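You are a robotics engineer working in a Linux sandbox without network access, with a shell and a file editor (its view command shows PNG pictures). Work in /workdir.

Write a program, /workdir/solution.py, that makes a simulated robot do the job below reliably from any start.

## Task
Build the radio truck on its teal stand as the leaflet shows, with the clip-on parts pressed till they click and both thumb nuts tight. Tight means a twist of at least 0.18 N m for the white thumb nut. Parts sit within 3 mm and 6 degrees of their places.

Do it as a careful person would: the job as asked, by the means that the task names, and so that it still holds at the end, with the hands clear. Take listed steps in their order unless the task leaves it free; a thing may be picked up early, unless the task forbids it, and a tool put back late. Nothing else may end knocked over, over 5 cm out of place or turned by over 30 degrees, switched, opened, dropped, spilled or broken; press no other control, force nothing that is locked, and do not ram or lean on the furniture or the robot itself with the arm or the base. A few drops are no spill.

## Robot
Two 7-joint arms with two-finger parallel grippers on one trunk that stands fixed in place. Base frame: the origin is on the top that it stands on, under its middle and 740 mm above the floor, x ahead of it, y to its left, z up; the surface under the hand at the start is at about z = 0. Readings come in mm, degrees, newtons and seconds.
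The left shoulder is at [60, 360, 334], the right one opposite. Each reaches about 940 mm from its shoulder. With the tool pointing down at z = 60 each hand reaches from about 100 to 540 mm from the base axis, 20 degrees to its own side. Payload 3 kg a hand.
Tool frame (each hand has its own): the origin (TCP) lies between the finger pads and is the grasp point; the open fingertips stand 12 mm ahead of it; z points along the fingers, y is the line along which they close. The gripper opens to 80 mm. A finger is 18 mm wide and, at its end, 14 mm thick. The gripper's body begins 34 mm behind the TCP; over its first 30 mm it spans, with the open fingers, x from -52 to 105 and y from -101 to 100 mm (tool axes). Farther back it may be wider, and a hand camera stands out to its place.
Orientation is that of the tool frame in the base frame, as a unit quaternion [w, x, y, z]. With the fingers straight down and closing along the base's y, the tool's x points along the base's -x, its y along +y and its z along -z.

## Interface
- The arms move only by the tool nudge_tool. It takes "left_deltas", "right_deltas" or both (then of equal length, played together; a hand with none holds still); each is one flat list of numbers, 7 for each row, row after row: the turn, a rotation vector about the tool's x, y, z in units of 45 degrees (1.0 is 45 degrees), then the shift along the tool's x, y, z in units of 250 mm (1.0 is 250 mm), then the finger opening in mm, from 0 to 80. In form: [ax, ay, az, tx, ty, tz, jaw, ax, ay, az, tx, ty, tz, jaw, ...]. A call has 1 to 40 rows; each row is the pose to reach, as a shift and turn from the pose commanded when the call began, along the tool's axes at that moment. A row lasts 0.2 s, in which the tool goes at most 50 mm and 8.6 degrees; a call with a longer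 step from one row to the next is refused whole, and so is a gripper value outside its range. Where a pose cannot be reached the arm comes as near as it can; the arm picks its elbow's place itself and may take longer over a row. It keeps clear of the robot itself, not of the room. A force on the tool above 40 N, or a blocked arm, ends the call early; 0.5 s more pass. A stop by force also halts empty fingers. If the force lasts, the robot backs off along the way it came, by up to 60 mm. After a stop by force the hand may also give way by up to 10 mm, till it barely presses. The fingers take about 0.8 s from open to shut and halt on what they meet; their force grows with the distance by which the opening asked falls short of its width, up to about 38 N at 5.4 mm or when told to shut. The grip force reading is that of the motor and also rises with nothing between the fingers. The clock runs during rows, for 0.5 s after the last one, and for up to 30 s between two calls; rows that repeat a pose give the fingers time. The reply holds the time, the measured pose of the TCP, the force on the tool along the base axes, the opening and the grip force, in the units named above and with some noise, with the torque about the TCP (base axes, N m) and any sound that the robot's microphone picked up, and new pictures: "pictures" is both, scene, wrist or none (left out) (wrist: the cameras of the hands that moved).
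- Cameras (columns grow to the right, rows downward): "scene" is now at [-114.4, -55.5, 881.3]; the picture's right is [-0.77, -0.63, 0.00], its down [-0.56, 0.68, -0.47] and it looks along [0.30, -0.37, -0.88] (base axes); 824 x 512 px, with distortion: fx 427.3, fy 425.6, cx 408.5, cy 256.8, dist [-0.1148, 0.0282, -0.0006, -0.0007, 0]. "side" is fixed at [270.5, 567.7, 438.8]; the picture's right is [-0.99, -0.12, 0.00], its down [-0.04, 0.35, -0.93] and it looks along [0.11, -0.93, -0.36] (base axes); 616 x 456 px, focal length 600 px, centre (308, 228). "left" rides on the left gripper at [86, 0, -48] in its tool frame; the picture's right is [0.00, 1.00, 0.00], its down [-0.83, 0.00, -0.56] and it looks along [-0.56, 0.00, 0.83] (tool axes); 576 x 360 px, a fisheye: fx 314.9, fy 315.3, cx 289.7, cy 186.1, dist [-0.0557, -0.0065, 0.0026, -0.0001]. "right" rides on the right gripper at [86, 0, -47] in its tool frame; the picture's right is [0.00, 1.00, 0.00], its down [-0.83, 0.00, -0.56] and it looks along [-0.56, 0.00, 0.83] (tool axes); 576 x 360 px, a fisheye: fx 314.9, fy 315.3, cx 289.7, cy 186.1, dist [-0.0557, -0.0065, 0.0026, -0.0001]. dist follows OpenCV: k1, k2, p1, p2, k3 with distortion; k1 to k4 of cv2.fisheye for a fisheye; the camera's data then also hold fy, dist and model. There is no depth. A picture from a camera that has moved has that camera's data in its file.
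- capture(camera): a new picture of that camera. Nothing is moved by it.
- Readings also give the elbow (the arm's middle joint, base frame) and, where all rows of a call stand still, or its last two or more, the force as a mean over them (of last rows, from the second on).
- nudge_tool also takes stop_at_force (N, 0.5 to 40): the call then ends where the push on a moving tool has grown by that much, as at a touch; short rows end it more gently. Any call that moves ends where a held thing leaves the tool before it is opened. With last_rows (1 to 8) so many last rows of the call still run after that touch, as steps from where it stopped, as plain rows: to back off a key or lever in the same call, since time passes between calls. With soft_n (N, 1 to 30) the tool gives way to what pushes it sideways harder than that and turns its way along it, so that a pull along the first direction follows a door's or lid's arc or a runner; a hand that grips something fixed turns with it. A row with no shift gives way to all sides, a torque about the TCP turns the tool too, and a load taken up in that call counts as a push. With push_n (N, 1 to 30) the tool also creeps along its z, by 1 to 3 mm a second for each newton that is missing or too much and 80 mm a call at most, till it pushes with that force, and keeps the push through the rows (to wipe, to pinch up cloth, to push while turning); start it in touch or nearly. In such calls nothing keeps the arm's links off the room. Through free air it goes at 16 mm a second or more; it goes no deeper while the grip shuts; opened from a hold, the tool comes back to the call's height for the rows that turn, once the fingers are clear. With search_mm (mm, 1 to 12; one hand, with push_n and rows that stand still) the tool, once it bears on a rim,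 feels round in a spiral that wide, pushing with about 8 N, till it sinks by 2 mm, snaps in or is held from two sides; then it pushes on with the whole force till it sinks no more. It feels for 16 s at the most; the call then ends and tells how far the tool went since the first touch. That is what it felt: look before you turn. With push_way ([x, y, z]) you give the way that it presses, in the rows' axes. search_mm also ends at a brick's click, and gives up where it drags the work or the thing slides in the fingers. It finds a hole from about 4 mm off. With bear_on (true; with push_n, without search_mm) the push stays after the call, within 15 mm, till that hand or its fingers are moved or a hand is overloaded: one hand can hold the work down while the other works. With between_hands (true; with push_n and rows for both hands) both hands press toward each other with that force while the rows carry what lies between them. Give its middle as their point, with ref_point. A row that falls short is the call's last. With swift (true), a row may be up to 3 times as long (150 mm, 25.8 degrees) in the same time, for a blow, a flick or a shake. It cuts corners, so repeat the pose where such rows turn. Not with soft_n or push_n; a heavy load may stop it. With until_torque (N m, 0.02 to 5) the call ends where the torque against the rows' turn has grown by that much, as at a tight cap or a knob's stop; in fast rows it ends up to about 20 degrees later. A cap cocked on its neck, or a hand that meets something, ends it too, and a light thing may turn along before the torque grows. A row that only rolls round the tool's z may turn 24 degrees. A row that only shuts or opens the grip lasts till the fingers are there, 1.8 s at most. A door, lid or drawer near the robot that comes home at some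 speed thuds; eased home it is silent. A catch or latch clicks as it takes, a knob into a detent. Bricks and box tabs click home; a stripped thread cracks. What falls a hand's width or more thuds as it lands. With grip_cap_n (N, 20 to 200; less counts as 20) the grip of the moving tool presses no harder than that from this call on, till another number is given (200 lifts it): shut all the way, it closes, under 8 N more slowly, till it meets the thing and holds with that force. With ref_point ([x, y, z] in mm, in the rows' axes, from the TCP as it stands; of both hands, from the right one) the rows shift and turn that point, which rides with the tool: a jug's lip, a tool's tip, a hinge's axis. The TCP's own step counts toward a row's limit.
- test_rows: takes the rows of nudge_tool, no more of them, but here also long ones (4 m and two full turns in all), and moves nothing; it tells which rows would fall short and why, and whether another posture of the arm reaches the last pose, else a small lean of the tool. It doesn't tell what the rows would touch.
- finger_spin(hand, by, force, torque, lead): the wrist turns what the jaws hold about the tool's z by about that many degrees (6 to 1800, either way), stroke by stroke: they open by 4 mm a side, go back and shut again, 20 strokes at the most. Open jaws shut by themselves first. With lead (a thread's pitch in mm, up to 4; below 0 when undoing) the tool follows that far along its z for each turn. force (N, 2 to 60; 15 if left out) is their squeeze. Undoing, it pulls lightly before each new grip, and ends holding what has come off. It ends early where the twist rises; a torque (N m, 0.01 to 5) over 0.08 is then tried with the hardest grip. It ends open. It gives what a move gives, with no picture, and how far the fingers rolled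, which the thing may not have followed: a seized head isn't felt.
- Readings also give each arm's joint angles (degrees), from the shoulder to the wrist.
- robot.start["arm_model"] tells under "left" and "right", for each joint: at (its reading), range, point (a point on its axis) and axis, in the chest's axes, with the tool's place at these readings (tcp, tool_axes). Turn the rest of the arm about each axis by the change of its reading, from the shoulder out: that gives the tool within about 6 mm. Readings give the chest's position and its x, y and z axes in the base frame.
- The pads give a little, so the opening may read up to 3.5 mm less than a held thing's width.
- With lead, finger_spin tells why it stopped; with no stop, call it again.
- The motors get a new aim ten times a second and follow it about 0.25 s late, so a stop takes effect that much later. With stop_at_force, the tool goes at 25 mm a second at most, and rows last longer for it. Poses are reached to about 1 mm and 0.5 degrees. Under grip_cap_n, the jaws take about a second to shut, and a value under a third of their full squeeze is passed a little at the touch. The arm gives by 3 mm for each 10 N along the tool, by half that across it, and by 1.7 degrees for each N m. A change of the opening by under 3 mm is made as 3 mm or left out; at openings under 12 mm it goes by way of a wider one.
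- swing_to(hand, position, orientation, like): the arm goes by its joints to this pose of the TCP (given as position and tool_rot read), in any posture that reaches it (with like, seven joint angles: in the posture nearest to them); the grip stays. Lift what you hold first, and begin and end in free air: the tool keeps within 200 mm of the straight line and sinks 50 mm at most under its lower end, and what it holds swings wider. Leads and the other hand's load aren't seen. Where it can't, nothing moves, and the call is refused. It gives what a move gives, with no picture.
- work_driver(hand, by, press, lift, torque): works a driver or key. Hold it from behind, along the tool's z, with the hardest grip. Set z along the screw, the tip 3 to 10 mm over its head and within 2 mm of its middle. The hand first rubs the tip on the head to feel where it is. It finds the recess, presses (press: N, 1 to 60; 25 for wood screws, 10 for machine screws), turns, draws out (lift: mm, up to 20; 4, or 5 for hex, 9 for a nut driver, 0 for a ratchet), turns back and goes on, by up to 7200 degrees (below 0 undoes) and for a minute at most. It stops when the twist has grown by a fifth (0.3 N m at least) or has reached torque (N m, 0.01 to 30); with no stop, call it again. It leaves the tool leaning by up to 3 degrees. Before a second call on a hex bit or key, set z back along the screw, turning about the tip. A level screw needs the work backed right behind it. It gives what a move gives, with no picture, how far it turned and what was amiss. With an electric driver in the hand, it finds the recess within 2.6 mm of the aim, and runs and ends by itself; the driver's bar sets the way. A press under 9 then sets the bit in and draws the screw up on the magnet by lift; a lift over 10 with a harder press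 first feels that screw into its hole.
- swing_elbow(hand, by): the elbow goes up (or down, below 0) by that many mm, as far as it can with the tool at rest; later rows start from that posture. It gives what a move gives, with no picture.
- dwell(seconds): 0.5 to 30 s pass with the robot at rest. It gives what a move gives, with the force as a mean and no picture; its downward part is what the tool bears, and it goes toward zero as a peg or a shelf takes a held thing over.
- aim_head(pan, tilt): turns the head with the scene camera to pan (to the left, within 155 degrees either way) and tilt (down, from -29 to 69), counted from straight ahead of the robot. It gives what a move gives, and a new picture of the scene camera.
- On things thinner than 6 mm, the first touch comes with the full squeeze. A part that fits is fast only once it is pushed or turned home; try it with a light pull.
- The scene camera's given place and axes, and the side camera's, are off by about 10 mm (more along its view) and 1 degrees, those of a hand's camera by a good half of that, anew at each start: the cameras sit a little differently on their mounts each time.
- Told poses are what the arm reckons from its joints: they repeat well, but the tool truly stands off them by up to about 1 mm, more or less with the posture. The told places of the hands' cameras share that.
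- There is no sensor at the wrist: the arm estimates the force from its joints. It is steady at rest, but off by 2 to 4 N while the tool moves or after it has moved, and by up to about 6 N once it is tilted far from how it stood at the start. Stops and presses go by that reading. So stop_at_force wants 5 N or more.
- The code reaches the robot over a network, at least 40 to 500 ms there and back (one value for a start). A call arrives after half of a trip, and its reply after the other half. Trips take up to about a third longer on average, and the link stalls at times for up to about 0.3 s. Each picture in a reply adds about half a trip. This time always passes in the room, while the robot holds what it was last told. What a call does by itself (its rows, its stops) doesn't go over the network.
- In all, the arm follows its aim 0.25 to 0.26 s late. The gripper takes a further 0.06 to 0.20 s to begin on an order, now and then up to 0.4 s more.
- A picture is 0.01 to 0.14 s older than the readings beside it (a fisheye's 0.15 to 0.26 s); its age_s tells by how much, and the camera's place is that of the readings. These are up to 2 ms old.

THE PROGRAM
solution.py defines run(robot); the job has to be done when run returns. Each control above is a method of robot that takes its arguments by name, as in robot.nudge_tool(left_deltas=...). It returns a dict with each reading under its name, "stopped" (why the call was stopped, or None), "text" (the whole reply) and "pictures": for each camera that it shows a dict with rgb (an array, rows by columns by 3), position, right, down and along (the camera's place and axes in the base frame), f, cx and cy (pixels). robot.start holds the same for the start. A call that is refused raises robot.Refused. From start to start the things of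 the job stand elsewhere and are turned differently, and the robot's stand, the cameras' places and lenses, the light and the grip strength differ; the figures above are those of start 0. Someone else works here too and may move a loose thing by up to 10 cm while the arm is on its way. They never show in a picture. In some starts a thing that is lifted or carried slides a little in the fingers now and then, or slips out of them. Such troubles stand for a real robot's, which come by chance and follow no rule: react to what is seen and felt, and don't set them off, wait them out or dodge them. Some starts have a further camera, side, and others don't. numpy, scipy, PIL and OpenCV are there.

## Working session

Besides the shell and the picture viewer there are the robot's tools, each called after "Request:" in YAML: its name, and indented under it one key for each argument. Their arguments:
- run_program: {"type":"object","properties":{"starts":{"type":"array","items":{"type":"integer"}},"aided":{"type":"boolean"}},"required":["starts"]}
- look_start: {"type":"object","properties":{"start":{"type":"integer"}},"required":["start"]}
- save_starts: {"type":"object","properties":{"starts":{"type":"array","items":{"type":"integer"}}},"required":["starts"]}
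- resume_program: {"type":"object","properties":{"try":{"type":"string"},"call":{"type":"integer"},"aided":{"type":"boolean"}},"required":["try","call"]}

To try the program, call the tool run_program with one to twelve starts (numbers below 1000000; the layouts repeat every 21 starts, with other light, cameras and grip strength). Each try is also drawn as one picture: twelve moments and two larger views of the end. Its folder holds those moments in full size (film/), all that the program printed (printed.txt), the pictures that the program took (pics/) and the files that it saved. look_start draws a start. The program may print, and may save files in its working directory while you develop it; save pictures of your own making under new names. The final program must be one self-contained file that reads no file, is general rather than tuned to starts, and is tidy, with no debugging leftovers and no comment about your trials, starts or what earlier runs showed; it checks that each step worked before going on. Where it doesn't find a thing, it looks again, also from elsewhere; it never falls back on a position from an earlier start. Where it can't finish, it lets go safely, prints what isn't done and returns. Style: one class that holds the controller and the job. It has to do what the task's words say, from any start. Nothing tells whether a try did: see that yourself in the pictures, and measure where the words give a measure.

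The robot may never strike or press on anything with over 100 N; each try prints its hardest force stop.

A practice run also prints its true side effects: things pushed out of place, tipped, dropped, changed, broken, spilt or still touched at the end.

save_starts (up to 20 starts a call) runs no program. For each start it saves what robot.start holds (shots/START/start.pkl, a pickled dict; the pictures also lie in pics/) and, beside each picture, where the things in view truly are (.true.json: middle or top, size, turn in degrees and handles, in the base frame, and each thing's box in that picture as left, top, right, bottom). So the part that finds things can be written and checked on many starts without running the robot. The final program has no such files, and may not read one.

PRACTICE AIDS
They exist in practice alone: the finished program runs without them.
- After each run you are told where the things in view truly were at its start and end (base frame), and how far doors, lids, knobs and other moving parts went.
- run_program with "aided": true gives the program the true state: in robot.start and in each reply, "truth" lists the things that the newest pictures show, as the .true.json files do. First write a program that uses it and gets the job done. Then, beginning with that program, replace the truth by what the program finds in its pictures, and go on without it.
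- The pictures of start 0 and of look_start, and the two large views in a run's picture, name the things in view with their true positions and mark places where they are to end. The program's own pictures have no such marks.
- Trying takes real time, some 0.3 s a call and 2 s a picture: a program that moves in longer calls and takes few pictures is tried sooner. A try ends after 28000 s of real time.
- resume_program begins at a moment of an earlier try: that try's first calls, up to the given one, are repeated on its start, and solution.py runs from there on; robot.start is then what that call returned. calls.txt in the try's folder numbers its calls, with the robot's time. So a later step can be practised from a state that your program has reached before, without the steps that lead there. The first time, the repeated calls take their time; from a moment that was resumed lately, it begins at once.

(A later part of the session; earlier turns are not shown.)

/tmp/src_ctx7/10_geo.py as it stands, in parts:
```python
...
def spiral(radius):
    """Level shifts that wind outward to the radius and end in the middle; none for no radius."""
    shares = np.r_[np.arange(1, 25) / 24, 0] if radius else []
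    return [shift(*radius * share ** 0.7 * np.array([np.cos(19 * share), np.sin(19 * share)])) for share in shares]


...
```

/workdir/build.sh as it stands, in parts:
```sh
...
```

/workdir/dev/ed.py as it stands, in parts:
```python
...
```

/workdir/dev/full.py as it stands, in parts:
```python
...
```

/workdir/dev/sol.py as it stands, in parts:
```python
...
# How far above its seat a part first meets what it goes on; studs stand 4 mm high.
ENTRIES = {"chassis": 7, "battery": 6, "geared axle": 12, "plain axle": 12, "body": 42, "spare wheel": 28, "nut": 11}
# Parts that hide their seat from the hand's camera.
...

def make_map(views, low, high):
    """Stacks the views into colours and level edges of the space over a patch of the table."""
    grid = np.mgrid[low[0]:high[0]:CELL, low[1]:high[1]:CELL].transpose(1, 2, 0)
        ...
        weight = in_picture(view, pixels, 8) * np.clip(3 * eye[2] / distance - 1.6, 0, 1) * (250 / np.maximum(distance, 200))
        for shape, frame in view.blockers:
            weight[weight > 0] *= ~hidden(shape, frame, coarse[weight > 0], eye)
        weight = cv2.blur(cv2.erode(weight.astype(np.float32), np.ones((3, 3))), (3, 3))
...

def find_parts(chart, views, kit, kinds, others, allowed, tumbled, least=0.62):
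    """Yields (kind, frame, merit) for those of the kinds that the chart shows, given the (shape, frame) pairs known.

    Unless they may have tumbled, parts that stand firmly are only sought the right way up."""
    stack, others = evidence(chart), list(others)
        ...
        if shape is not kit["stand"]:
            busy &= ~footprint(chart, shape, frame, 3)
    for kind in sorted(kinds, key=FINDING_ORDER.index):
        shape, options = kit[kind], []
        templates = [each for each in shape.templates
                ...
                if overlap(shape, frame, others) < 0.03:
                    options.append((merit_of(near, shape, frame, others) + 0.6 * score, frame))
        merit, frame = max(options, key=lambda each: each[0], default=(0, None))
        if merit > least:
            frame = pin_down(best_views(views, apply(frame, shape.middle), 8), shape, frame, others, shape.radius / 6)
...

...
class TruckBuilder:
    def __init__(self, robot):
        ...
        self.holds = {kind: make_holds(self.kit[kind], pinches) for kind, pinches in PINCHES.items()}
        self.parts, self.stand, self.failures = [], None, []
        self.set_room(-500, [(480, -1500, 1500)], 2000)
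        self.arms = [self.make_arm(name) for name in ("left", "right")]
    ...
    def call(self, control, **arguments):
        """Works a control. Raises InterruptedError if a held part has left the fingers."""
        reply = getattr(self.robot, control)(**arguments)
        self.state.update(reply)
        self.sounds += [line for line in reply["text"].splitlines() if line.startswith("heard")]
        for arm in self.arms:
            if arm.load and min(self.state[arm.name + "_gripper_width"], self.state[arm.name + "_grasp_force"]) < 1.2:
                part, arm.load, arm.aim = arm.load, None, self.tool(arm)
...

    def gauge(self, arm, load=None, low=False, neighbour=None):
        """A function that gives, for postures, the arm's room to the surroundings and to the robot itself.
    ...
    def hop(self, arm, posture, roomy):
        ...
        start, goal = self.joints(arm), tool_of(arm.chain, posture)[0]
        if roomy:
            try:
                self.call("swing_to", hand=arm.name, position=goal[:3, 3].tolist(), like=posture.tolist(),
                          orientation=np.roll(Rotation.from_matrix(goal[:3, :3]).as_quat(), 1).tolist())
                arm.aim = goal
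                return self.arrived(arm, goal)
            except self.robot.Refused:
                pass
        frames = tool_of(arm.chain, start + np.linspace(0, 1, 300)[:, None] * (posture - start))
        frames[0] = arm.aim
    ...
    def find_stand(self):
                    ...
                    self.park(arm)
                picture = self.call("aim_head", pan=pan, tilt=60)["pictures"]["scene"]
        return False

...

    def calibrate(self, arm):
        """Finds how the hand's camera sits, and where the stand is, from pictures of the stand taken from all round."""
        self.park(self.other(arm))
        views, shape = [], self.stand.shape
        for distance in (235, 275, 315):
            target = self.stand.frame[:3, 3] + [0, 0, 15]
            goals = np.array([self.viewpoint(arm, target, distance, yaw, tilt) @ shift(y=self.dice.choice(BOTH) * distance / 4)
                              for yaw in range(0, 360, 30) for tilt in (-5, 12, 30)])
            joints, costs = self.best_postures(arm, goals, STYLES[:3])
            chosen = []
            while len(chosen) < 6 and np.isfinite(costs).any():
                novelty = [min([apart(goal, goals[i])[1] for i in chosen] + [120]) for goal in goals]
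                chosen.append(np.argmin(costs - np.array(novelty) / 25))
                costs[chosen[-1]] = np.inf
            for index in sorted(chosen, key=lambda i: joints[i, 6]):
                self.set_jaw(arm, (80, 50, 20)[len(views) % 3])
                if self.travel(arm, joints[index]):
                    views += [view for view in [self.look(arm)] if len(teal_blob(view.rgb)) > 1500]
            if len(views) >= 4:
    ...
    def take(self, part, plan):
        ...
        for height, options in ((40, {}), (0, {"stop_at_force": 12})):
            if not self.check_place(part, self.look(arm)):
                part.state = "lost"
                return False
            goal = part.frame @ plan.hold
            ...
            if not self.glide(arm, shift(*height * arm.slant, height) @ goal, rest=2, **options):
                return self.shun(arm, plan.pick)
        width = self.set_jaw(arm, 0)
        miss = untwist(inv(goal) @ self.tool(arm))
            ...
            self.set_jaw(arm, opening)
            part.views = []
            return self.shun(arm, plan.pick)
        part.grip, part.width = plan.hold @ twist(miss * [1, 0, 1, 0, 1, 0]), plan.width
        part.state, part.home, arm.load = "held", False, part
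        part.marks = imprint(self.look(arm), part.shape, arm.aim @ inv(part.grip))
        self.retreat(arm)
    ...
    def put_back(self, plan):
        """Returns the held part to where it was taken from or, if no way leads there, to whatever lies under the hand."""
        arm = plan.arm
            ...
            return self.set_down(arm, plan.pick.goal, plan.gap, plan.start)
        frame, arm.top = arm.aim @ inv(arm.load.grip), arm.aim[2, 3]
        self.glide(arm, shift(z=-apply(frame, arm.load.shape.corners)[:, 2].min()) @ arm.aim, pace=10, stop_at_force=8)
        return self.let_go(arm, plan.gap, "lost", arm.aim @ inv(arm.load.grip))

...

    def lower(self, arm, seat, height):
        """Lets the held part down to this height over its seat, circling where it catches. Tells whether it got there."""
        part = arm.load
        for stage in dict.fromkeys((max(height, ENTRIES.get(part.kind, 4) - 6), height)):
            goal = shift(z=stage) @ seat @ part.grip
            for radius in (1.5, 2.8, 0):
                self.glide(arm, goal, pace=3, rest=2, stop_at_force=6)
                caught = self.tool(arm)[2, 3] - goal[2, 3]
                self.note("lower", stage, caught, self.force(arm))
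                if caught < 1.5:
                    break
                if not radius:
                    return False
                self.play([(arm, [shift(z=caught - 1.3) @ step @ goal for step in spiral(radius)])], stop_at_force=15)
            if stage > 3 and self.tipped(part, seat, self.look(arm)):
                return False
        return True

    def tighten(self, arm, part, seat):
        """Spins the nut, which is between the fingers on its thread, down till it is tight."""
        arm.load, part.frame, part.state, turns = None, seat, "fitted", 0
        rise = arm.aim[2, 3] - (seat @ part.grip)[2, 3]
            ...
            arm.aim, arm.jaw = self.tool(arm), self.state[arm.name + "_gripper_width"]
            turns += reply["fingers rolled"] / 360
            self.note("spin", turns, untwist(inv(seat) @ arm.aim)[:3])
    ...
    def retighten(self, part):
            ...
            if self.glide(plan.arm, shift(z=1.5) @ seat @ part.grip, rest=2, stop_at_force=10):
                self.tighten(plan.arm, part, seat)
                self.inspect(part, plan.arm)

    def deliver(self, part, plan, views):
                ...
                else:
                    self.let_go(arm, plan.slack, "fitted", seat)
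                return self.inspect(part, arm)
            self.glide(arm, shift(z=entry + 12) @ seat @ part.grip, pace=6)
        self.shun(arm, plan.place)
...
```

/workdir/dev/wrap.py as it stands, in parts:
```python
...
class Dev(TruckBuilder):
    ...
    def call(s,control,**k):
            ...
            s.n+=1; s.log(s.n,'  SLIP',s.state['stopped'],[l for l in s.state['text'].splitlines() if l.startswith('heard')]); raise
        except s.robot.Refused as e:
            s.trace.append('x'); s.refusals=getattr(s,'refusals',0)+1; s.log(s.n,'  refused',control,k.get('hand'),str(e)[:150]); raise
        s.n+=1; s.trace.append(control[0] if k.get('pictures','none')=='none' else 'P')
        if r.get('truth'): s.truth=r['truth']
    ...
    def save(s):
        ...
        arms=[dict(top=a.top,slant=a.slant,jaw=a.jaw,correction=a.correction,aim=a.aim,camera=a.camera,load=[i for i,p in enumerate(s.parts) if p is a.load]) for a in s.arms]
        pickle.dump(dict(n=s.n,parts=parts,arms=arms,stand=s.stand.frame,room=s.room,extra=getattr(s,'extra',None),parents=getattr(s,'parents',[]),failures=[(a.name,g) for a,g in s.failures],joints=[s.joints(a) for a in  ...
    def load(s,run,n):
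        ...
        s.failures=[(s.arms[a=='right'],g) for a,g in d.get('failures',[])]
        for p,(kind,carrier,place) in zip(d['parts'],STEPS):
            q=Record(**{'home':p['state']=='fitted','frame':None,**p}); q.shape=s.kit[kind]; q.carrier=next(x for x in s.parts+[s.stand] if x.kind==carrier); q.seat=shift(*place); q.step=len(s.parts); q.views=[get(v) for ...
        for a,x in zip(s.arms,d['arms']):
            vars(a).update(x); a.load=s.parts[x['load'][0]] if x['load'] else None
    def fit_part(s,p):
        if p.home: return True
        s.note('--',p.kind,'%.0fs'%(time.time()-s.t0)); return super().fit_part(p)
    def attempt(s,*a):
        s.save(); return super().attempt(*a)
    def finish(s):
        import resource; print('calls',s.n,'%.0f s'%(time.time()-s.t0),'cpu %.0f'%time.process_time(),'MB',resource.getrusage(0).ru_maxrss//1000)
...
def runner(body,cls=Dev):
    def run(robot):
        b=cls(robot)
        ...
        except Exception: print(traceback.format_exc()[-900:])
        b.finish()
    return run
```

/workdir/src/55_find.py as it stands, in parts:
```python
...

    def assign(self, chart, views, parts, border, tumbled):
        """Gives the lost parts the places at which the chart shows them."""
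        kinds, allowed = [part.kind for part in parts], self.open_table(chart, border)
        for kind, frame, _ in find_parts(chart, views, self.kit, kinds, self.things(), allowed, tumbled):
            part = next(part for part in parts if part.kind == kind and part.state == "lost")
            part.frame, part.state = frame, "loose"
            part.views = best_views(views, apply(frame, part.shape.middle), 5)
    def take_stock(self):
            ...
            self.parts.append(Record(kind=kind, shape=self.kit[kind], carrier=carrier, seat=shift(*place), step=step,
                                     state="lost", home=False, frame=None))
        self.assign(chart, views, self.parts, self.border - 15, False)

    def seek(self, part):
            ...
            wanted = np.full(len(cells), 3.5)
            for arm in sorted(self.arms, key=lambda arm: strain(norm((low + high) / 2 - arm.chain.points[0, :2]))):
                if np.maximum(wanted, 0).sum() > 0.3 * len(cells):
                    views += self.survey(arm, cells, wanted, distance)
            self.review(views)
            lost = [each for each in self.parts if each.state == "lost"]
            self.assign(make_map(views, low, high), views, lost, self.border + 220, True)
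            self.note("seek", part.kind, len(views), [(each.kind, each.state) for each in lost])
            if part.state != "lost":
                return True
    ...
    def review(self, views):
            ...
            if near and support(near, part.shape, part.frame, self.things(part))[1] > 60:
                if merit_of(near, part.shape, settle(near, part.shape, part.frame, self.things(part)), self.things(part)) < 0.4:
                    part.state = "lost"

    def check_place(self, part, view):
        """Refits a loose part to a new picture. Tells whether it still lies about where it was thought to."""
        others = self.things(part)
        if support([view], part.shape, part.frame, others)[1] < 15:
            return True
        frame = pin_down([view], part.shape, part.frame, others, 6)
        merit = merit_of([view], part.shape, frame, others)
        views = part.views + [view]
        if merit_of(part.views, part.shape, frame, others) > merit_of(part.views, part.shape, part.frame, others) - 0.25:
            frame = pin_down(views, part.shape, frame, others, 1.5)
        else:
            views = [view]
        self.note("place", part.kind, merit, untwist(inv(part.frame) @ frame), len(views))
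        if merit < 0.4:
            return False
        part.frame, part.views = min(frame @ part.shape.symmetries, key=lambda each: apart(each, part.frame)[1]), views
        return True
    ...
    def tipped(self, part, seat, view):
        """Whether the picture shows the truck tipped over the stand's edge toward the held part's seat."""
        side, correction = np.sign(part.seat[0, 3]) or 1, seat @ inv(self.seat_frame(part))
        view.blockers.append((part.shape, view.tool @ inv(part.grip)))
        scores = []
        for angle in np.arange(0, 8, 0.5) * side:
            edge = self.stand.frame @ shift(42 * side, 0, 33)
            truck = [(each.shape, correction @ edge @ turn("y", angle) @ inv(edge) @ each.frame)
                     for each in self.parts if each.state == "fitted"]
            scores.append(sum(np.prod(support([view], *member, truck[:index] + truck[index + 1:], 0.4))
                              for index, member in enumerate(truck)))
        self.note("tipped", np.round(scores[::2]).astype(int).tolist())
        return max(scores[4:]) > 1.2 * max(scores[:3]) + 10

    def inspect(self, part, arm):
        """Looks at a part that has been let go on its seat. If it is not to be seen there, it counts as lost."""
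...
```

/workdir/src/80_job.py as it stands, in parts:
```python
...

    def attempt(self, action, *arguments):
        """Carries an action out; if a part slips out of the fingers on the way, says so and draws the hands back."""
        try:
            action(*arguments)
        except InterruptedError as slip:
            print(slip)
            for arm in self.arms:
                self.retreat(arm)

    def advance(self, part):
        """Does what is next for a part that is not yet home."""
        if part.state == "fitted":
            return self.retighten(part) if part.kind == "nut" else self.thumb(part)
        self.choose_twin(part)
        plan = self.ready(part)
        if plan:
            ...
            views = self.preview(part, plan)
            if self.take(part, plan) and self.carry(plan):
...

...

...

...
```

```bash
cd /workdir/dev; cat > /tmp/e1.py <<'EOF'
from ed import sub
sub('20_', ('"body": 42,','"body": 37,'))
sub('75_', ('''    def lower(self, arm, seat, height):
        """Lets the held part down to this height over its seat, circling where it catches. Tells whether it got there."""
        part = arm.load
        for stage in dict.fromkeys((max(height, ENTRIES.get(part.kind, 4) - 6), height)):
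            goal = shift(z=stage) @ seat @ part.grip
            for radius in (1.5, 2.8, 0):
                self.glide(arm, goal, pace=3, rest=2, stop_at_force=6)
                caught = self.tool(arm)[2, 3] - goal[2, 3]
                self.note("lower", stage, caught, self.force(arm))
                if caught < 1.5:
                    break
                if not radius:
                    return False
                self.play([(arm, [shift(z=caught - 1.3) @ step @ goal for step in spiral(radius)])], stop_at_force=15)
            if stage > 3 and self.tipped(part, seat, self.look(arm)):
                return False
        return True
''','''    def sink(self, arm, goal, force=6):
        """Lets the held part gently down to the goal. Gives how far from that it came to rest."""
        self.glide(arm, goal, pace=3, rest=2, stop_at_force=force)
        self.note("sink", self.tool(arm)[:3, 3] - goal[:3, 3], self.force(arm))
        return self.tool(arm)[:3, 3] - goal[:3, 3]

    def lower(self, arm, seat, height):
        """Lets the held part down to this height over its seat, circling if it catches at the entry. Tells whether it got there."""
        part, entry = arm.load, ENTRIES[arm.load.kind]
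        held, first = seat @ part.grip, max(height, entry - 5)
        for radius in (1.5, 2.8, 0):
            x, y, caught = self.sink(arm, shift(z=first) @ held)
            if caught < 1.5 and not (first > 3 and self.tipped(part, seat, self.look(arm))):
                goal = shift(0.7 * x, 0.7 * y, height) @ held
                return first == height or any(self.sink(arm, goal, force)[2] < 1.5 for force in (6, 9))
            if radius:
                level = (entry if caught < 1.5 else first + caught) - 1.3
                self.play([(arm, [shift(z=level) @ step @ held for step in spiral(radius)])], stop_at_force=15)
        return False
'''),
('''            turns += reply["fingers rolled"] / 360''','''            turns += reply.get("fingers rolled", 0) / 360'''),
('''                self.tighten(plan.arm, part, seat)
                self.inspect(part, plan.arm)''','''                self.tighten(plan.arm, part, seat)
                self.inspect(part, [self.look(plan.arm)])'''),
('''        arm.load, part.frame, part.state, turns = None, seat, "fitted", 0''','''        arm.load, part.frame, part.state, turns = None, self.seat_frame(part), "fitted", 0'''),
('''                    self.let_go(arm, plan.slack, "fitted", seat)
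                return self.inspect(part, arm)
''','''                    self.let_go(arm, plan.slack, "fitted", self.seat_frame(part))
                    part.home = part.home or part.kind not in CLIPPED
                return (part.home and part.kind in CLIPPED) or self.inspect(part, [self.look(arm)])
'''))
sub('10_', ('''    """Level shifts that wind outward to the radius and end in the middle; none for no radius."""
    shares = np.r_[np.arange(1, 25) / 24, 0] if radius else []''','''    """Level shifts that wind outward to the radius and end in the middle."""
    shares = np.r_[np.arange(1, 25) / 24, 0]'''))
sub('50_', ('''        reply = getattr(self.robot, control)(**arguments)
''','''        try:
            reply = getattr(self.robot, control)(**arguments)
        except self.robot.Refused:
            reply = {"stopped": "refused", "text": ""}
'''),
('''        if roomy:
            try:
                self.call("swing_to", hand=arm.name, position=goal[:3, 3].tolist(), like=posture.tolist(),
                          orientation=np.roll(Rotation.from_matrix(goal[:3, :3]).as_quat(), 1).tolist())
                arm.aim = goal
                return self.arrived(arm, goal)
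            except self.robot.Refused:
                pass
''','''        orientation = np.roll(Rotation.from_matrix(goal[:3, :3]).as_quat(), 1).tolist()
        if roomy and self.call("swing_to", hand=arm.name, position=goal[:3, 3].tolist(), orientation=orientation,
                               like=posture.tolist())["stopped"] != "refused":
            arm.aim = goal
            return self.arrived(arm, goal)
'''),
('''                picture = self.call("aim_head", pan=pan, tilt=60)["pictures"]["scene"]''','''                self.call("aim_head", pan=pan, tilt=60)
                picture = self.state["pictures"]["scene"]'''),
('''        self.parts, self.stand, self.failures = [], None, []
''','''        self.parts, self.stand, self.failures, self.phantoms = [], None, [], []
        self.first_views, self.first_places = [], []
'''),
('''    def calibrate(self, arm):
        """Finds how the hand's camera sits, and where the stand is, from pictures of the stand taken from all round."""
        self.park(self.other(arm))
        views, shape = [], self.stand.shape
        for distance in (235, 275, 315):
            target = self.stand.frame[:3, 3] + [0, 0, 15]
            goals = np.array([self.viewpoint(arm, target, distance, yaw, tilt) @ shift(y=self.dice.choice(BOTH) * distance / 4)
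                              for yaw in range(0, 360, 30) for tilt in (-5, 12, 30)])
            joints, costs = self.best_postures(arm, goals, STYLES[:3])
            chosen = []
            while len(chosen) < 6 and np.isfinite(costs).any():
                novelty = [min([apart(goal, goals[i])[1] for i in chosen] + [120]) for goal in goals]
                chosen.append(np.argmin(costs - np.array(novelty) / 25))
                costs[chosen[-1]] = np.inf
            for index in sorted(chosen, key=lambda i: joints[i, 6]):
                self.set_jaw(arm, (80, 50, 20)[len(views) % 3])
                if self.travel(arm, joints[index]):
''','''    def circle(self, arm, target, distance, count):
        """Postures from which the hand's camera sees the target from different sides; the other arm makes way."""
        self.park(self.other(arm))
        goals = np.array([self.viewpoint(arm, target, distance, yaw, tilt) @ shift(y=self.dice.choice(BOTH) * distance / 4)
                          for yaw in range(0, 360, 30) for tilt in (-5, 12, 30)])
        joints, costs = self.best_postures(arm, goals, STYLES[:3])
        chosen = []
        while len(chosen) < count and np.isfinite(costs).any():
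            novelty = [min([apart(goal, goals[i])[1] for i in chosen] + [120]) for goal in goals]
            chosen.append(np.argmin(costs - np.array(novelty) / 25))
            costs[chosen[-1]] = np.inf
        return sorted(joints[chosen], key=lambda posture: posture[6])

    def by_reach(self, point):
        """The arms, the one that gets to the point more easily first."""
        return sorted(self.arms, key=lambda arm: strain(norm(point[:2] - arm.chain.points[0, :2])))

    def look_closely(self, part):
        """Pictures of the part from near by and from several sides."""
        target, views = apply(part.frame, part.shape.middle), []
        for distance in (max(175, 235 - target[2]), 270):
            for arm in self.by_reach(target):
                for posture in self.circle(arm, target, distance, 4) if len(views) < 3 else ():
                    arm.jaw = 80.0
                    if self.travel(arm, posture):
                        views.append(self.look(arm))
        return views

    def calibrate(self, arm):
        """Finds how the hand's camera sits, and where the stand is, from pictures of the stand taken from all round."""
        views, shape = [], self.stand.shape
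        for distance in (235, 275, 315):
            for posture in self.circle(arm, self.stand.frame[:3, 3] + [0, 0, 15], distance, 6):
                self.set_jaw(arm, (80, 50, 20)[len(views) % 3])
                if self.travel(arm, posture):
'''),
('''    def gauge(self, arm,''','''    def truck(self):
        """The (shape, frame) pairs of the fitted parts."""
        return [(part.shape, part.frame) for part in self.parts if part.state == "fitted"]

    def gauge(self, arm,'''))
sub('35_', ('''def make_map(views, low, high):
    """Stacks the views into colours and level edges of the space over a patch of the table."""''','''def make_map(views, low, high, screens=()):
    """Stacks the views into colours and level edges of the space over a patch of the table, as far as no screen hides it."""'''),
('''        for shape, frame in view.blockers:
            weight''','''        for shape, frame in [*view.blockers, *screens]:
            weight'''),
('''def find_parts(chart, views, kit, kinds, others, allowed, tumbled, least=0.62):
    """Yields (kind, frame, merit) for those of the kinds that the chart shows, given the (shape, frame) pairs known.

    Unless they may have tumbled, parts that stand firmly are only sought the right way up."""''','''def find_parts(chart, views, kit, kinds, others, allowed, tumbled, doubt):
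    """Yields (kind, frame, merit) for those of the kinds that the chart shows, given the (shape, frame) pairs known.

    Unless they may have tumbled, parts that stand firmly are only sought the right way up.
    doubt gives for a kind and a frame what is to be taken off its merit."""'''),
('''            busy &= ~footprint(chart, shape, frame, 3)
''','''            busy &= ~footprint(chart, shape, frame, 3)
            stack[:, :, RIM:-RIM, RIM:-RIM] *= ~footprint(chart, shape, frame, 1)
'''),
('''                    options.append((merit_of(near, shape, frame, others) + 0.6 * score, frame))
''','''                    hidden_away = support(near, shape, frame, others)[1] < 40
                    options.append((merit_of(near, shape, frame, others) + 0.6 * score - 0.3 * hidden_away - doubt(kind, frame), frame))
'''),
('''        if merit > least:''','''        if merit > 0.62:'''))
sub('55_', ('''    def assign(self, chart, views, parts, border, tumbled):
        """Gives the lost parts the places at which the chart shows them."""
        kinds, allowed = [part.kind for part in parts], self.open_table(chart, border)
        for kind, frame, _ in find_parts(chart, views, self.kit, kinds, self.things(), allowed, tumbled):
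            part = next(part for part in parts if part.kind == kind and part.state == "lost")
''','''    def doubt(self, kind, frame, earlier):
        """How much speaks against a find: it reaches into the leaflet, has been looked for there in vain, or the earlier
        pictures show it there already although no such part lay there."""
        shape = self.kit[kind]
        middle = apply(frame, shape.middle)
        if (depths(self.easel, apply(frame, shape.skin[::3])).min(1) < -4).mean() > 0.15:
            return 1
        if any(each == kind and norm(apply(place, shape.middle) - middle) < 4
               and min(apart(place, turned)[1] for turned in frame @ shape.symmetries) < 15 for each, place in self.phantoms):
            return 0.5
        if any(each is shape and norm(apply(place, shape.middle) - middle) < 25 for each, place in self.first_places):
            return 0
        return max(0, support(best_views(earlier, middle, 4), shape, frame, self.first_places)[0] - 0.12) * 2

    def assign(self, chart, views, border, tumbled, earlier=()):
        """Gives the lost parts the places at which the chart shows them."""
        kinds, allowed = [part.kind for part in self.parts if part.state == "lost"], self.open_table(chart, border)
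        for kind, frame, merit in find_parts(chart, views, self.kit, kinds, self.things(), allowed, tumbled,
                                             lambda kind, frame: self.doubt(kind, frame, earlier)):
            part = next(part for part in self.parts if part.kind == kind and part.state == "lost")
            if tumbled or merit < 0.8:
                self.note("found", kind, merit, apply(frame, part.shape.middle), frame[2, :3])
'''),
('''        self.assign(chart, views, self.parts, self.border - 15, False)
''','''        self.assign(chart, views, self.border - 15, False)
        self.first_views, self.first_places = views, self.things()
'''),
('''            for arm in sorted(self.arms, key=lambda arm: strain(norm((low + high) / 2 - arm.chain.points[0, :2]))):
''','''            for arm in self.by_reach((low + high) / 2):
'''),
('''            lost = [each for each in self.parts if each.state == "lost"]
            self.assign(make_map(views, low, high), views, lost, self.border + 220, True)
            self.note("seek", part.kind, len(views), [(each.kind, each.state) for each in lost])
''','''            self.assign(make_map(views, low, high, self.truck()), views, self.border + 220, True,
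                        self.first_views if distance != 260 and part.frame is not None else ())
            self.note("seek", part.kind, len(views), [each.kind for each in self.parts if each.state == "lost"])
'''),
('''                if merit_of(near, part.shape, settle(near, part.shape, part.frame, self.things(part)), self.things(part)) < 0.4:
                    part.state = "lost"

    def check_place(self, part, view):
        """Refits a loose part to a new picture. Tells whether it still lies about where it was thought to."""
        others = self.things(part)
        if support([view], part.shape, part.frame, others)[1] < 15:
            return True
        frame = pin_down([view], part.shape, part.frame, others, 6)
        merit = merit_of([view], part.shape, frame, others)
        views = part.views + [view]
        if merit_of(part.views, part.shape, frame, others) > merit_of(part.views, part.shape, part.frame, others) - 0.25:
            frame = pin_down(views, part.shape, frame, others, 1.5)
        else:
            views = [view]
        self.note("place", part.kind, merit, untwist(inv(part.frame) @ frame), len(views))
        if merit < 0.4:
            return False
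''','''                merit = merit_of(near, part.shape, settle(near, part.shape, part.frame, self.things(part)), self.things(part))
                if merit < 0.5:
                    self.note("review", part.kind, merit)
                if merit < 0.28:
                    part.state = "lost"

    def check_place(self, part, views):
        """Refits a loose part to new pictures. Tells whether it still lies about where it was thought to; else it is lost."""
        others = self.things(part)
        if support(views, part.shape, part.frame, others)[1] < 15:
            return True
        frame = pin_down(views, part.shape, part.frame, others, 6, 0.04)
        merit = merit_of(views, part.shape, frame, others)
        if merit_of(part.views, part.shape, frame, others) > merit_of(part.views, part.shape, part.frame, others) - 0.25:
            views = part.views + views
            frame = pin_down(views, part.shape, min(frame, part.frame, key=lambda each: each is part.frame and apart(frame, each)[1] < 90), others, 1.5, 0.02)
        self.note("place", part.kind, merit, untwist(inv(part.frame) @ frame), len(views))
        if merit < 0.4:
            part.state = "lost"
            self.phantoms.append((part.kind, part.frame))
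            return False
'''.replace("min(frame, part.frame, key=lambda each: each is part.frame and apart(frame, each)[1] < 90)","frame")),
('''        side, correction = np.sign(part.seat[0, 3]) or 1, seat @ inv(self.seat_frame(part))
        view.blockers.append((part.shape, view.tool @ inv(part.grip)))
        scores = []
        for angle in np.arange(0, 8, 0.5) * side:
            edge = self.stand.frame @ shift(42 * side, 0, 33)
            truck = [(each.shape, correction @ edge @ turn("y", angle) @ inv(edge) @ each.frame)
                     for each in self.parts if each.state == "fitted"]
            scores.append(sum(np.prod(support([view], *member, truck[:index] + truck[index + 1:], 0.4))
                              for index, member in enumerate(truck)))
        self.note("tipped", np.round(scores[::2]).astype(int).tolist())
        return max(scores[4:]) > 1.2 * max(scores[:3]) + 10
''','''        correction, scores = seat @ inv(self.seat_frame(part)), []
        view.blockers.append((part.shape, view.tool @ inv(part.grip)))
        angles = np.array([angle for angle in np.arange(-7.5, 8, 0.5) if angle * part.seat[0, 3] >= 0])
        for angle in angles:
            edge = self.stand.frame @ shift(42 * np.sign(angle), 0, 33)
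            truck = [(shape, correction @ edge @ turn("y", angle) @ inv(edge) @ frame) for shape, frame in self.truck()]
            scores.append(sum(np.prod(support([view], *member, truck[:index] + truck[index + 1:], 0.4))
                              for index, member in enumerate(truck)))
        self.note("tipped", np.round(scores[::2]).astype(int).tolist())
        return np.max(scores, where=abs(angles) > 1.7, initial=0) > 1.2 * np.max(scores, where=abs(angles) < 1.2, initial=0) + 10
'''))
s=open('/workdir/src/55_find.py').read()
s=s[:s.index('    def inspect(')]+'''    def inspect(self, part, views):
        """Makes sure that a fitted part is on its seat, from more sides if these pictures leave doubt.

        If it is not, it counts as loose where it is seen, or as lost."""
        others, slack = self.things(part), 8 if part.kind == "nut" else 5.5 if part.kind in CLIPPED else 4
        for closely in (False, True):
            views = self.look_closely(part) or views if closely else views
            seat = self.locate(part, views)
            frame, merit = find_near(views, part.shape, seat, others)
            out = depths(part.shape, apply(inv(seat) @ frame, part.shape.corners)).min(1).max()
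            self.note("inspect", part.kind, out, merit, untwist(inv(seat) @ frame))
            if out < slack and merit > (0.3 if closely else 0.4):
                return
        part.frame, part.state, part.home, part.views = frame, "loose" if merit > 0.45 else "lost", False, views
'''
open('/workdir/src/55_find.py','w').write(s)
sub('70_', ('''            if not self.check_place(part, self.look(arm)):
                part.state = "lost"
                return False''','''            if not self.check_place(part, [self.look(arm)]):
                return False'''),
('''            part.views = []
            return self.shun(arm, plan.pick)''','''            part.views = []
            if width < 2:
                self.phantoms.append((part.kind, part.frame))
            self.shun(arm, plan.pick)
            return self.check_place(part, self.look_closely(part)) and False'''),
('''        self.retreat(arm)
        return True

    def let_go''','''        self.draw_out(arm)
        self.retreat(arm)
        return True

    def draw_out(self, arm):
        """If the part just gripped lies on the table under the truck, draws it out from there by the shortest way."""
        part, spot = arm.load, arm.aim[None, :2, 3]
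        points = apply(inv(part.grip), thinned_points(part.shape.skin, 4))
        steps = np.array([shift(x, y, 2) for x in range(-72, 73, 6) for y in range(-72, 73, 6)])
        if apply(arm.aim, points)[:, 2].min() < 10:
            spots, finger = np.vstack([spot - part.shape.radius, spot + part.shape.radius]), FINGER + [0, part.width / 2, 0]
            under = headroom(make_relief(self.truck(), self.easel, spots), steps @ arm.aim, points, 3) < -1
            if under[len(steps) // 2]:
                points = np.vstack([points, finger, finger * [1, -1, 1]])
                hemmed = headroom(make_relief(self.things(), self.fixtures, spots), steps @ arm.aim, points, 3) < -1
                step = steps[np.argmin(norm(steps[:, :2, 3], axis=1) + 200 * under + 30 * hemmed)]
                self.note("draw out", step[:2, 3])
                self.glide(arm, shift(z=2) @ arm.aim)
                self.glide(arm, shift(*step[:2, 3]) @ arm.aim, pace=8, stop_at_force=12)

    def let_go'''))
sub('70_', ('''            self.shun(arm, plan.pick)
            return self.check_place(part, self.look_closely(part)) and False''','''            self.check_place(part, self.look_closely(part))
            return self.shun(arm, plan.pick)'''),('''            if width < 2:
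                self.phantoms.append((part.kind, part.frame))
''',''))
s=open('/workdir/src/80_job.py').read()
a,b=s.index('    def attempt('),s.index('def run(robot)')
s=s[:a]+'''    def attempt(self, action, *arguments):
        """Carries an action out, and then looks for the parts that have slipped or gone missing on the way."""
        known = [part for part in self.parts if part.state != "lost"]
        try:
            action(*arguments)
        except InterruptedError as slip:
            print(slip)
        for part in known:
            if part.state == "lost":
                self.seek(part)

    def advance(self, part):
        """Does what is next for a part that is not yet home."""
        if part.state == "fitted":
            return self.retighten(part) if part.kind == "nut" else self.thumb(part)
        self.choose_twin(part)
        plan = self.ready(part)
        if plan:
            self.note("==", part.kind, plan.arm.name, plan.cost, untwist(plan.hold @ inv(DOWN)).round().astype(int).tolist(),
                      plan.gap, plan.slack, [int(np.degrees(np.arccos(-way.goal[2, 2]))) for way in (plan.pick, plan.place)])
            views, before = self.preview(part, plan), self.parts[:part.step]
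            for each in before if part.kind == "body" and views else ():
                if each.kind in AXLES + ("battery",):
                    self.inspect(each, views)
            if all(each.home for each in before) and self.take(part, plan) and self.carry(plan):
                self.deliver(part, plan, views)
        elif part.state == "loose":
            self.note("no plan", part.kind, part.frame[:3, 3], part.frame[2, :3])
            views = self.look_closely(part)
            self.check_place(part, views)
            self.review(views)

    def assemble(self):
        """Fits the parts in the leaflet's order, till all are home or one has failed too often."""
        for part in iter(lambda: next((each for each in self.parts if not each.home), None), None):
            part.tries += 3 if part.state == "lost" else 1
            if part.tries > 12:
                break
            self.attempt(self.advance, part)

    def prepare(self):
        """Finds the parts and clears the site. Tells whether there is a stand to build on."""
        if not self.find_stand():
            return False
        self.take_stock()
        for part in self.parts:
            if part.state == "lost":
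                self.seek(part)
        self.clear_site()
        return True

    def build(self):
        try:
            if self.prepare():
                self.assemble()
        finally:
            self.finish()

    def finish(self):
        """Puts down what is still held, takes the hands clear and says what is not done."""
        for arm in self.arms:
            if arm.load:
                self.attempt(self.put_down, arm)
            self.park(arm)
        missing = [kind for step, (kind, _, _) in enumerate(STEPS) if step >= len(self.parts) or not self.parts[step].home]
        print("Not fitted: " + ", ".join(missing) if missing else "The truck is built.")


'''+s[b:]
open('/workdir/src/80_job.py','w').write(s)
sub('70_', ('''        frame, arm.top = arm.aim @ inv(arm.load.grip), arm.aim[2, 3]
''','''        return self.put_down(arm)

    def put_down(self, arm):
        """Leaves the held part on whatever lies under the hand."""
        frame, arm.top = arm.aim @ inv(arm.load.grip), arm.aim[2, 3]
'''),('''        return self.let_go(arm, plan.gap, "lost",''','''        self.let_go(arm, 4, "lost",'''),
('''or, if no way leads there, to whatever lies under the hand."""''','''or, if no way leads there, puts it down."""'''))
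sub('55_',('state="lost", home=False, frame=None','state="lost", home=False, frame=None, tries=0'))
sub('/workdir/dev/wrap.py', ('''        except s.robot.Refused as e:
            s.trace.append('x'); s.refusals=getattr(s,'refusals',0)+1; s.log(s.n,'  refused',control,k.get('hand'),str(e)[:150]); raise
''','''        if r['stopped']=='refused': s.log(s.n,'  refused',control,k.get('hand')); return r
'''),
('''    def fit_part(s,p):
        if p.home: return True
        s.note('--',p.kind,'%.0fs'%(time.time()-s.t0)); return super().fit_part(p)
''','''    def advance(s,p):
        s.note('--',p.kind,p.tries,'%.0fs'%(time.time()-s.t0)); return super().advance(p)
'''),('    def finish(s):','    def report(s):'),('b.finish()','b.report()'),
("Record(**{'home':","Record(**{'tries':0,'home':"),
("failures=[(a.name,g) for a,g in s.failures],","failures=[(a.name,g) for a,g in s.failures],first=[v.n for v in s.first_views],places=[([k for k in s.kit if s.kit[k] is h][0],f) for h,f in s.first_places],phantoms=s.phantoms,"),
("        for p,(kind,carrier,place) in zip(d['parts'],STEPS):","        s.first_views=[get(v) for v in d.get('first',[])]; s.first_places=[(s.kit[k],f) for k,f in d.get('places',[])]; s.phantoms=d.get('phantoms',[])\n        for p,(kind,carrier,place) in zip(d['parts'],STEPS):"))
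EOF
python3 - <<'EOF'
import sys; sys.path.insert(0,'/workdir/dev')
exec(open('/tmp/e1.py').read())
EOF
cd /workdir; ./build.sh; python3 -c "
import sys; sys.path.insert(0,'dev'); import wrap"; sed -n 1,15p src/10_geo.py; sed -n 140,176p src/10_geo.py
```

```text
"""Builds the radio truck on its stand. Lengths are in mm, angles in degrees, forces in N."""
from types import SimpleNamespace as Record

import cv2
import numpy as np
from numpy.linalg import inv, norm
from scipy.optimize import least_squares
from scipy.sparse.csgraph import dijkstra
from scipy.spatial import ConvexHull, cKDTree
from scipy.spatial.distance import cdist
from scipy.spatial.transform import Rotation


# ---------------------------------------------------------------- frames and solids

def depths(shape, points):
    """For each point and solid, how far the point is outside (below 0: inside)."""
    return np.maximum.reduceat(points @ shape.planes[:, :3].T + shape.planes[:, 3], shape.first, axis=1)


def cast(shape, origins, ways):
    """For each ray and solid, how far along the ray it enters and leaves."""
    slope = (ways @ shape.planes[:, :3].T).astype(np.float32)
    slope[abs(slope) < 1e-7] = 1e-7
    reach = -(np.atleast_2d(origins) @ shape.planes[:, :3].T + shape.planes[:, 3]).astype(np.float32) / slope
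    return (np.maximum.reduceat(np.where(slope < 0, reach, -1e9), shape.first, axis=1),
            np.minimum.reduceat(np.where(slope > 0, reach, 1e9), shape.first, axis=1))


def hidden(shape, frame, points, eye):
    """Which points the shape, standing at the frame, hides from the eye."""
    points, eye = apply(inv(frame), points), apply(inv(frame), eye)
    ways = unit(eye - points)
    near = np.flatnonzero(norm(np.cross(shape.middle - eye, ways), axis=1) < shape.radius)
    result = np.zeros(len(points), bool)
    if len(near):
        enter, leave = cast(shape, points[near], ways[near])
        before = enter < norm(eye - points[near], axis=1)[:, None]
        result[near] = ((leave - np.maximum(enter, 0) > 0.4) & before).any(1)
    return result


def outline(shape, frame, eye, most=700):
    """Points and directions (base frame) of the edges that the shape shows to the eye."""
    ways = apply(inv(frame), eye) - shape.edges
    left, right = (ways * shape.left).sum(1) > 0, (ways * shape.right).sum(1) > 0
    shown = np.flatnonzero((left ^ right) | (left & right & shape.sharp))
    shown = shown[np.unique(np.linspace(0, len(shown) - 1, most).astype(int))]
    points = apply(frame, shape.edges[shown])
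    free = ~hidden(shape, frame, points, eye)
    return points[free], shape.tangents[shown[free]] @ frame[:3, :3].T
```

```bash
cd /workdir/dev; cat > /tmp/e2.py <<'EOF'
from ed import sub
sub('55_', ('''            views = self.look_closely(part) or views if closely else views
''','''            views = self.look_closely(part) if closely else views
            if not views:
                continue
'''),('''            if out < slack and merit > (0.3 if closely else 0.4):
                return
        part.frame, part.state, part.home, part.views = frame, "loose" if merit > 0.45 else "lost", False, views
''','''            if out < slack and merit > (0.3 if closely else 0.4):
                part.frame, part.state = self.seat_frame(part), "fitted"
                part.home = part.home or part.kind not in CLIPPED + ("nut",)
                return
            part.frame, part.state, part.views = frame, "loose" if merit > 0.45 else "lost", views
        part.home = False
'''),
('''        """Makes sure that a fitted part is on its seat, from more sides if these pictures leave doubt.''','''        """Makes sure that a part is on its seat, from more sides if these pictures leave doubt.'''),
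('''        """Looks for a lost part round where it was last seen, then all over the table. Tells whether it was found."""
''','''        """Looks for a lost part round where it was last seen, then all over the table. Tells whether it was found."""
        if part.frame is not None and part.carrier.state == "fitted" and apart(part.frame, self.seat_frame(part))[0] < 90:
            self.inspect(part, [])
'''),
('''        for low, high, distance in areas:
            cells, views''','''        for low, high, distance in areas:
            if part.state != "lost":
                break
            cells, views'''),
('''            if part.state != "lost":
                return True
        return False
''','''        return part.state != "lost"
'''))
sub('75_',('''                    part.home = part.home or part.kind not in CLIPPED
''',''))
sub('80_',('''            if part.state == "lost" and not self.seek(part):
                return None
''','''            if part.state != "loose":
                break
'''),('''        if part.state == "fitted":
            return self.retighten''','''        if part.state == "lost":
            return self.seek(part)
        if part.state == "fitted":
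            return self.retighten'''))
EOF
python3 - <<'EOF'
import sys; sys.path.insert(0,'/workdir/dev')
exec(open('/tmp/e2.py').read())
EOF
cd /workdir; ./build.sh; cp dev/full.py solution.py
cat dev/t_plan.py | head -30; python3 -m pyflakes dev/sol.py 2>&1 | head; cat dev/lg.sh
```

```text
from sv import *
from fake import Fake
import sys
def setup(n):
    b=TruckBuilder(Fake(n)); b.find_stand(); x,y=b.stand.frame[:2,3]
    x=275 if x<312 else 325; y=round(y/50)*50; b.set_stand(shift(x,y)@turn('z',-90))
    TF=true_frames(n,b.kit); P=np.array([T[:2,3] for k,T in TF]); far=P[P[:,0]>x+185,1]-y
    lo=max([-215]+[v+35 for v in far if v<0]); hi=min([215]+[v-35 for v in far if v>0])
    b.set_room(y-540,[(x+190,y+lo,y+hi),(x+190,y+385,y+900)],y+365)
    b.parts=[Record(kind=k,shape=b.kit[k],frame=T,state='loose') for k,T in TF]
    for a in b.arms: b.robot.q[a.name]=PARK.copy()
    b.state.update(b.robot.reply())
    return b
if __name__=='__main__':
  for n in map(int,sys.argv[1:]):
    b=setup(n); F={'stand':b.stand.frame}; out=[]; t0=time.time()
    for k,par,p in STEPS:
        T=F[par]@shift(*p); F[k]=T
        part=next((q for q in b.parts if q.kind==k and q.state=='loose'),None)
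        if part is None: part=Record(kind=k,shape=b.kit[k],frame=shift(b.stand.frame[0,3]-120,b.stand.frame[1,3]*0.3+150),state='loose'); b.parts.append(part)
        t=time.time(); pl=b.plan(part,T@part.shape.symmetries,b.arms)
        out.append('%s %s'%(k[:5],'%s%.1f'%(pl.arm.name[0],pl.cost) if pl else '--')+('(%.0fs)'%(time.time()-t) if time.time()-t>8 else ''))
        part.frame,part.state=T,'fitted'
    print(n,b.stand.frame[:2,3],'%.0fs'%(time.time()-t0),'|'.join(out),flush=True)
python3.13: No module named pyflakes
#!/bin/bash
# lg.sh RUN_startS from to : log lines without routine ones
awk -v a=${2:-0} -v b=${3:-99999} '$1>=a && $1<=b' /workdir/runs/$1*/log.txt | grep -v "^[0-9]* \(carrier\|tipped\|spin\|lower\|shut\) " | grep -v " grip .* $" | awk '!($2=="place" && $(NF-7)+0>0.4 || $2=="place" && $(NF-7)+0>0.4)' | cut -c1-${W:-170}
```

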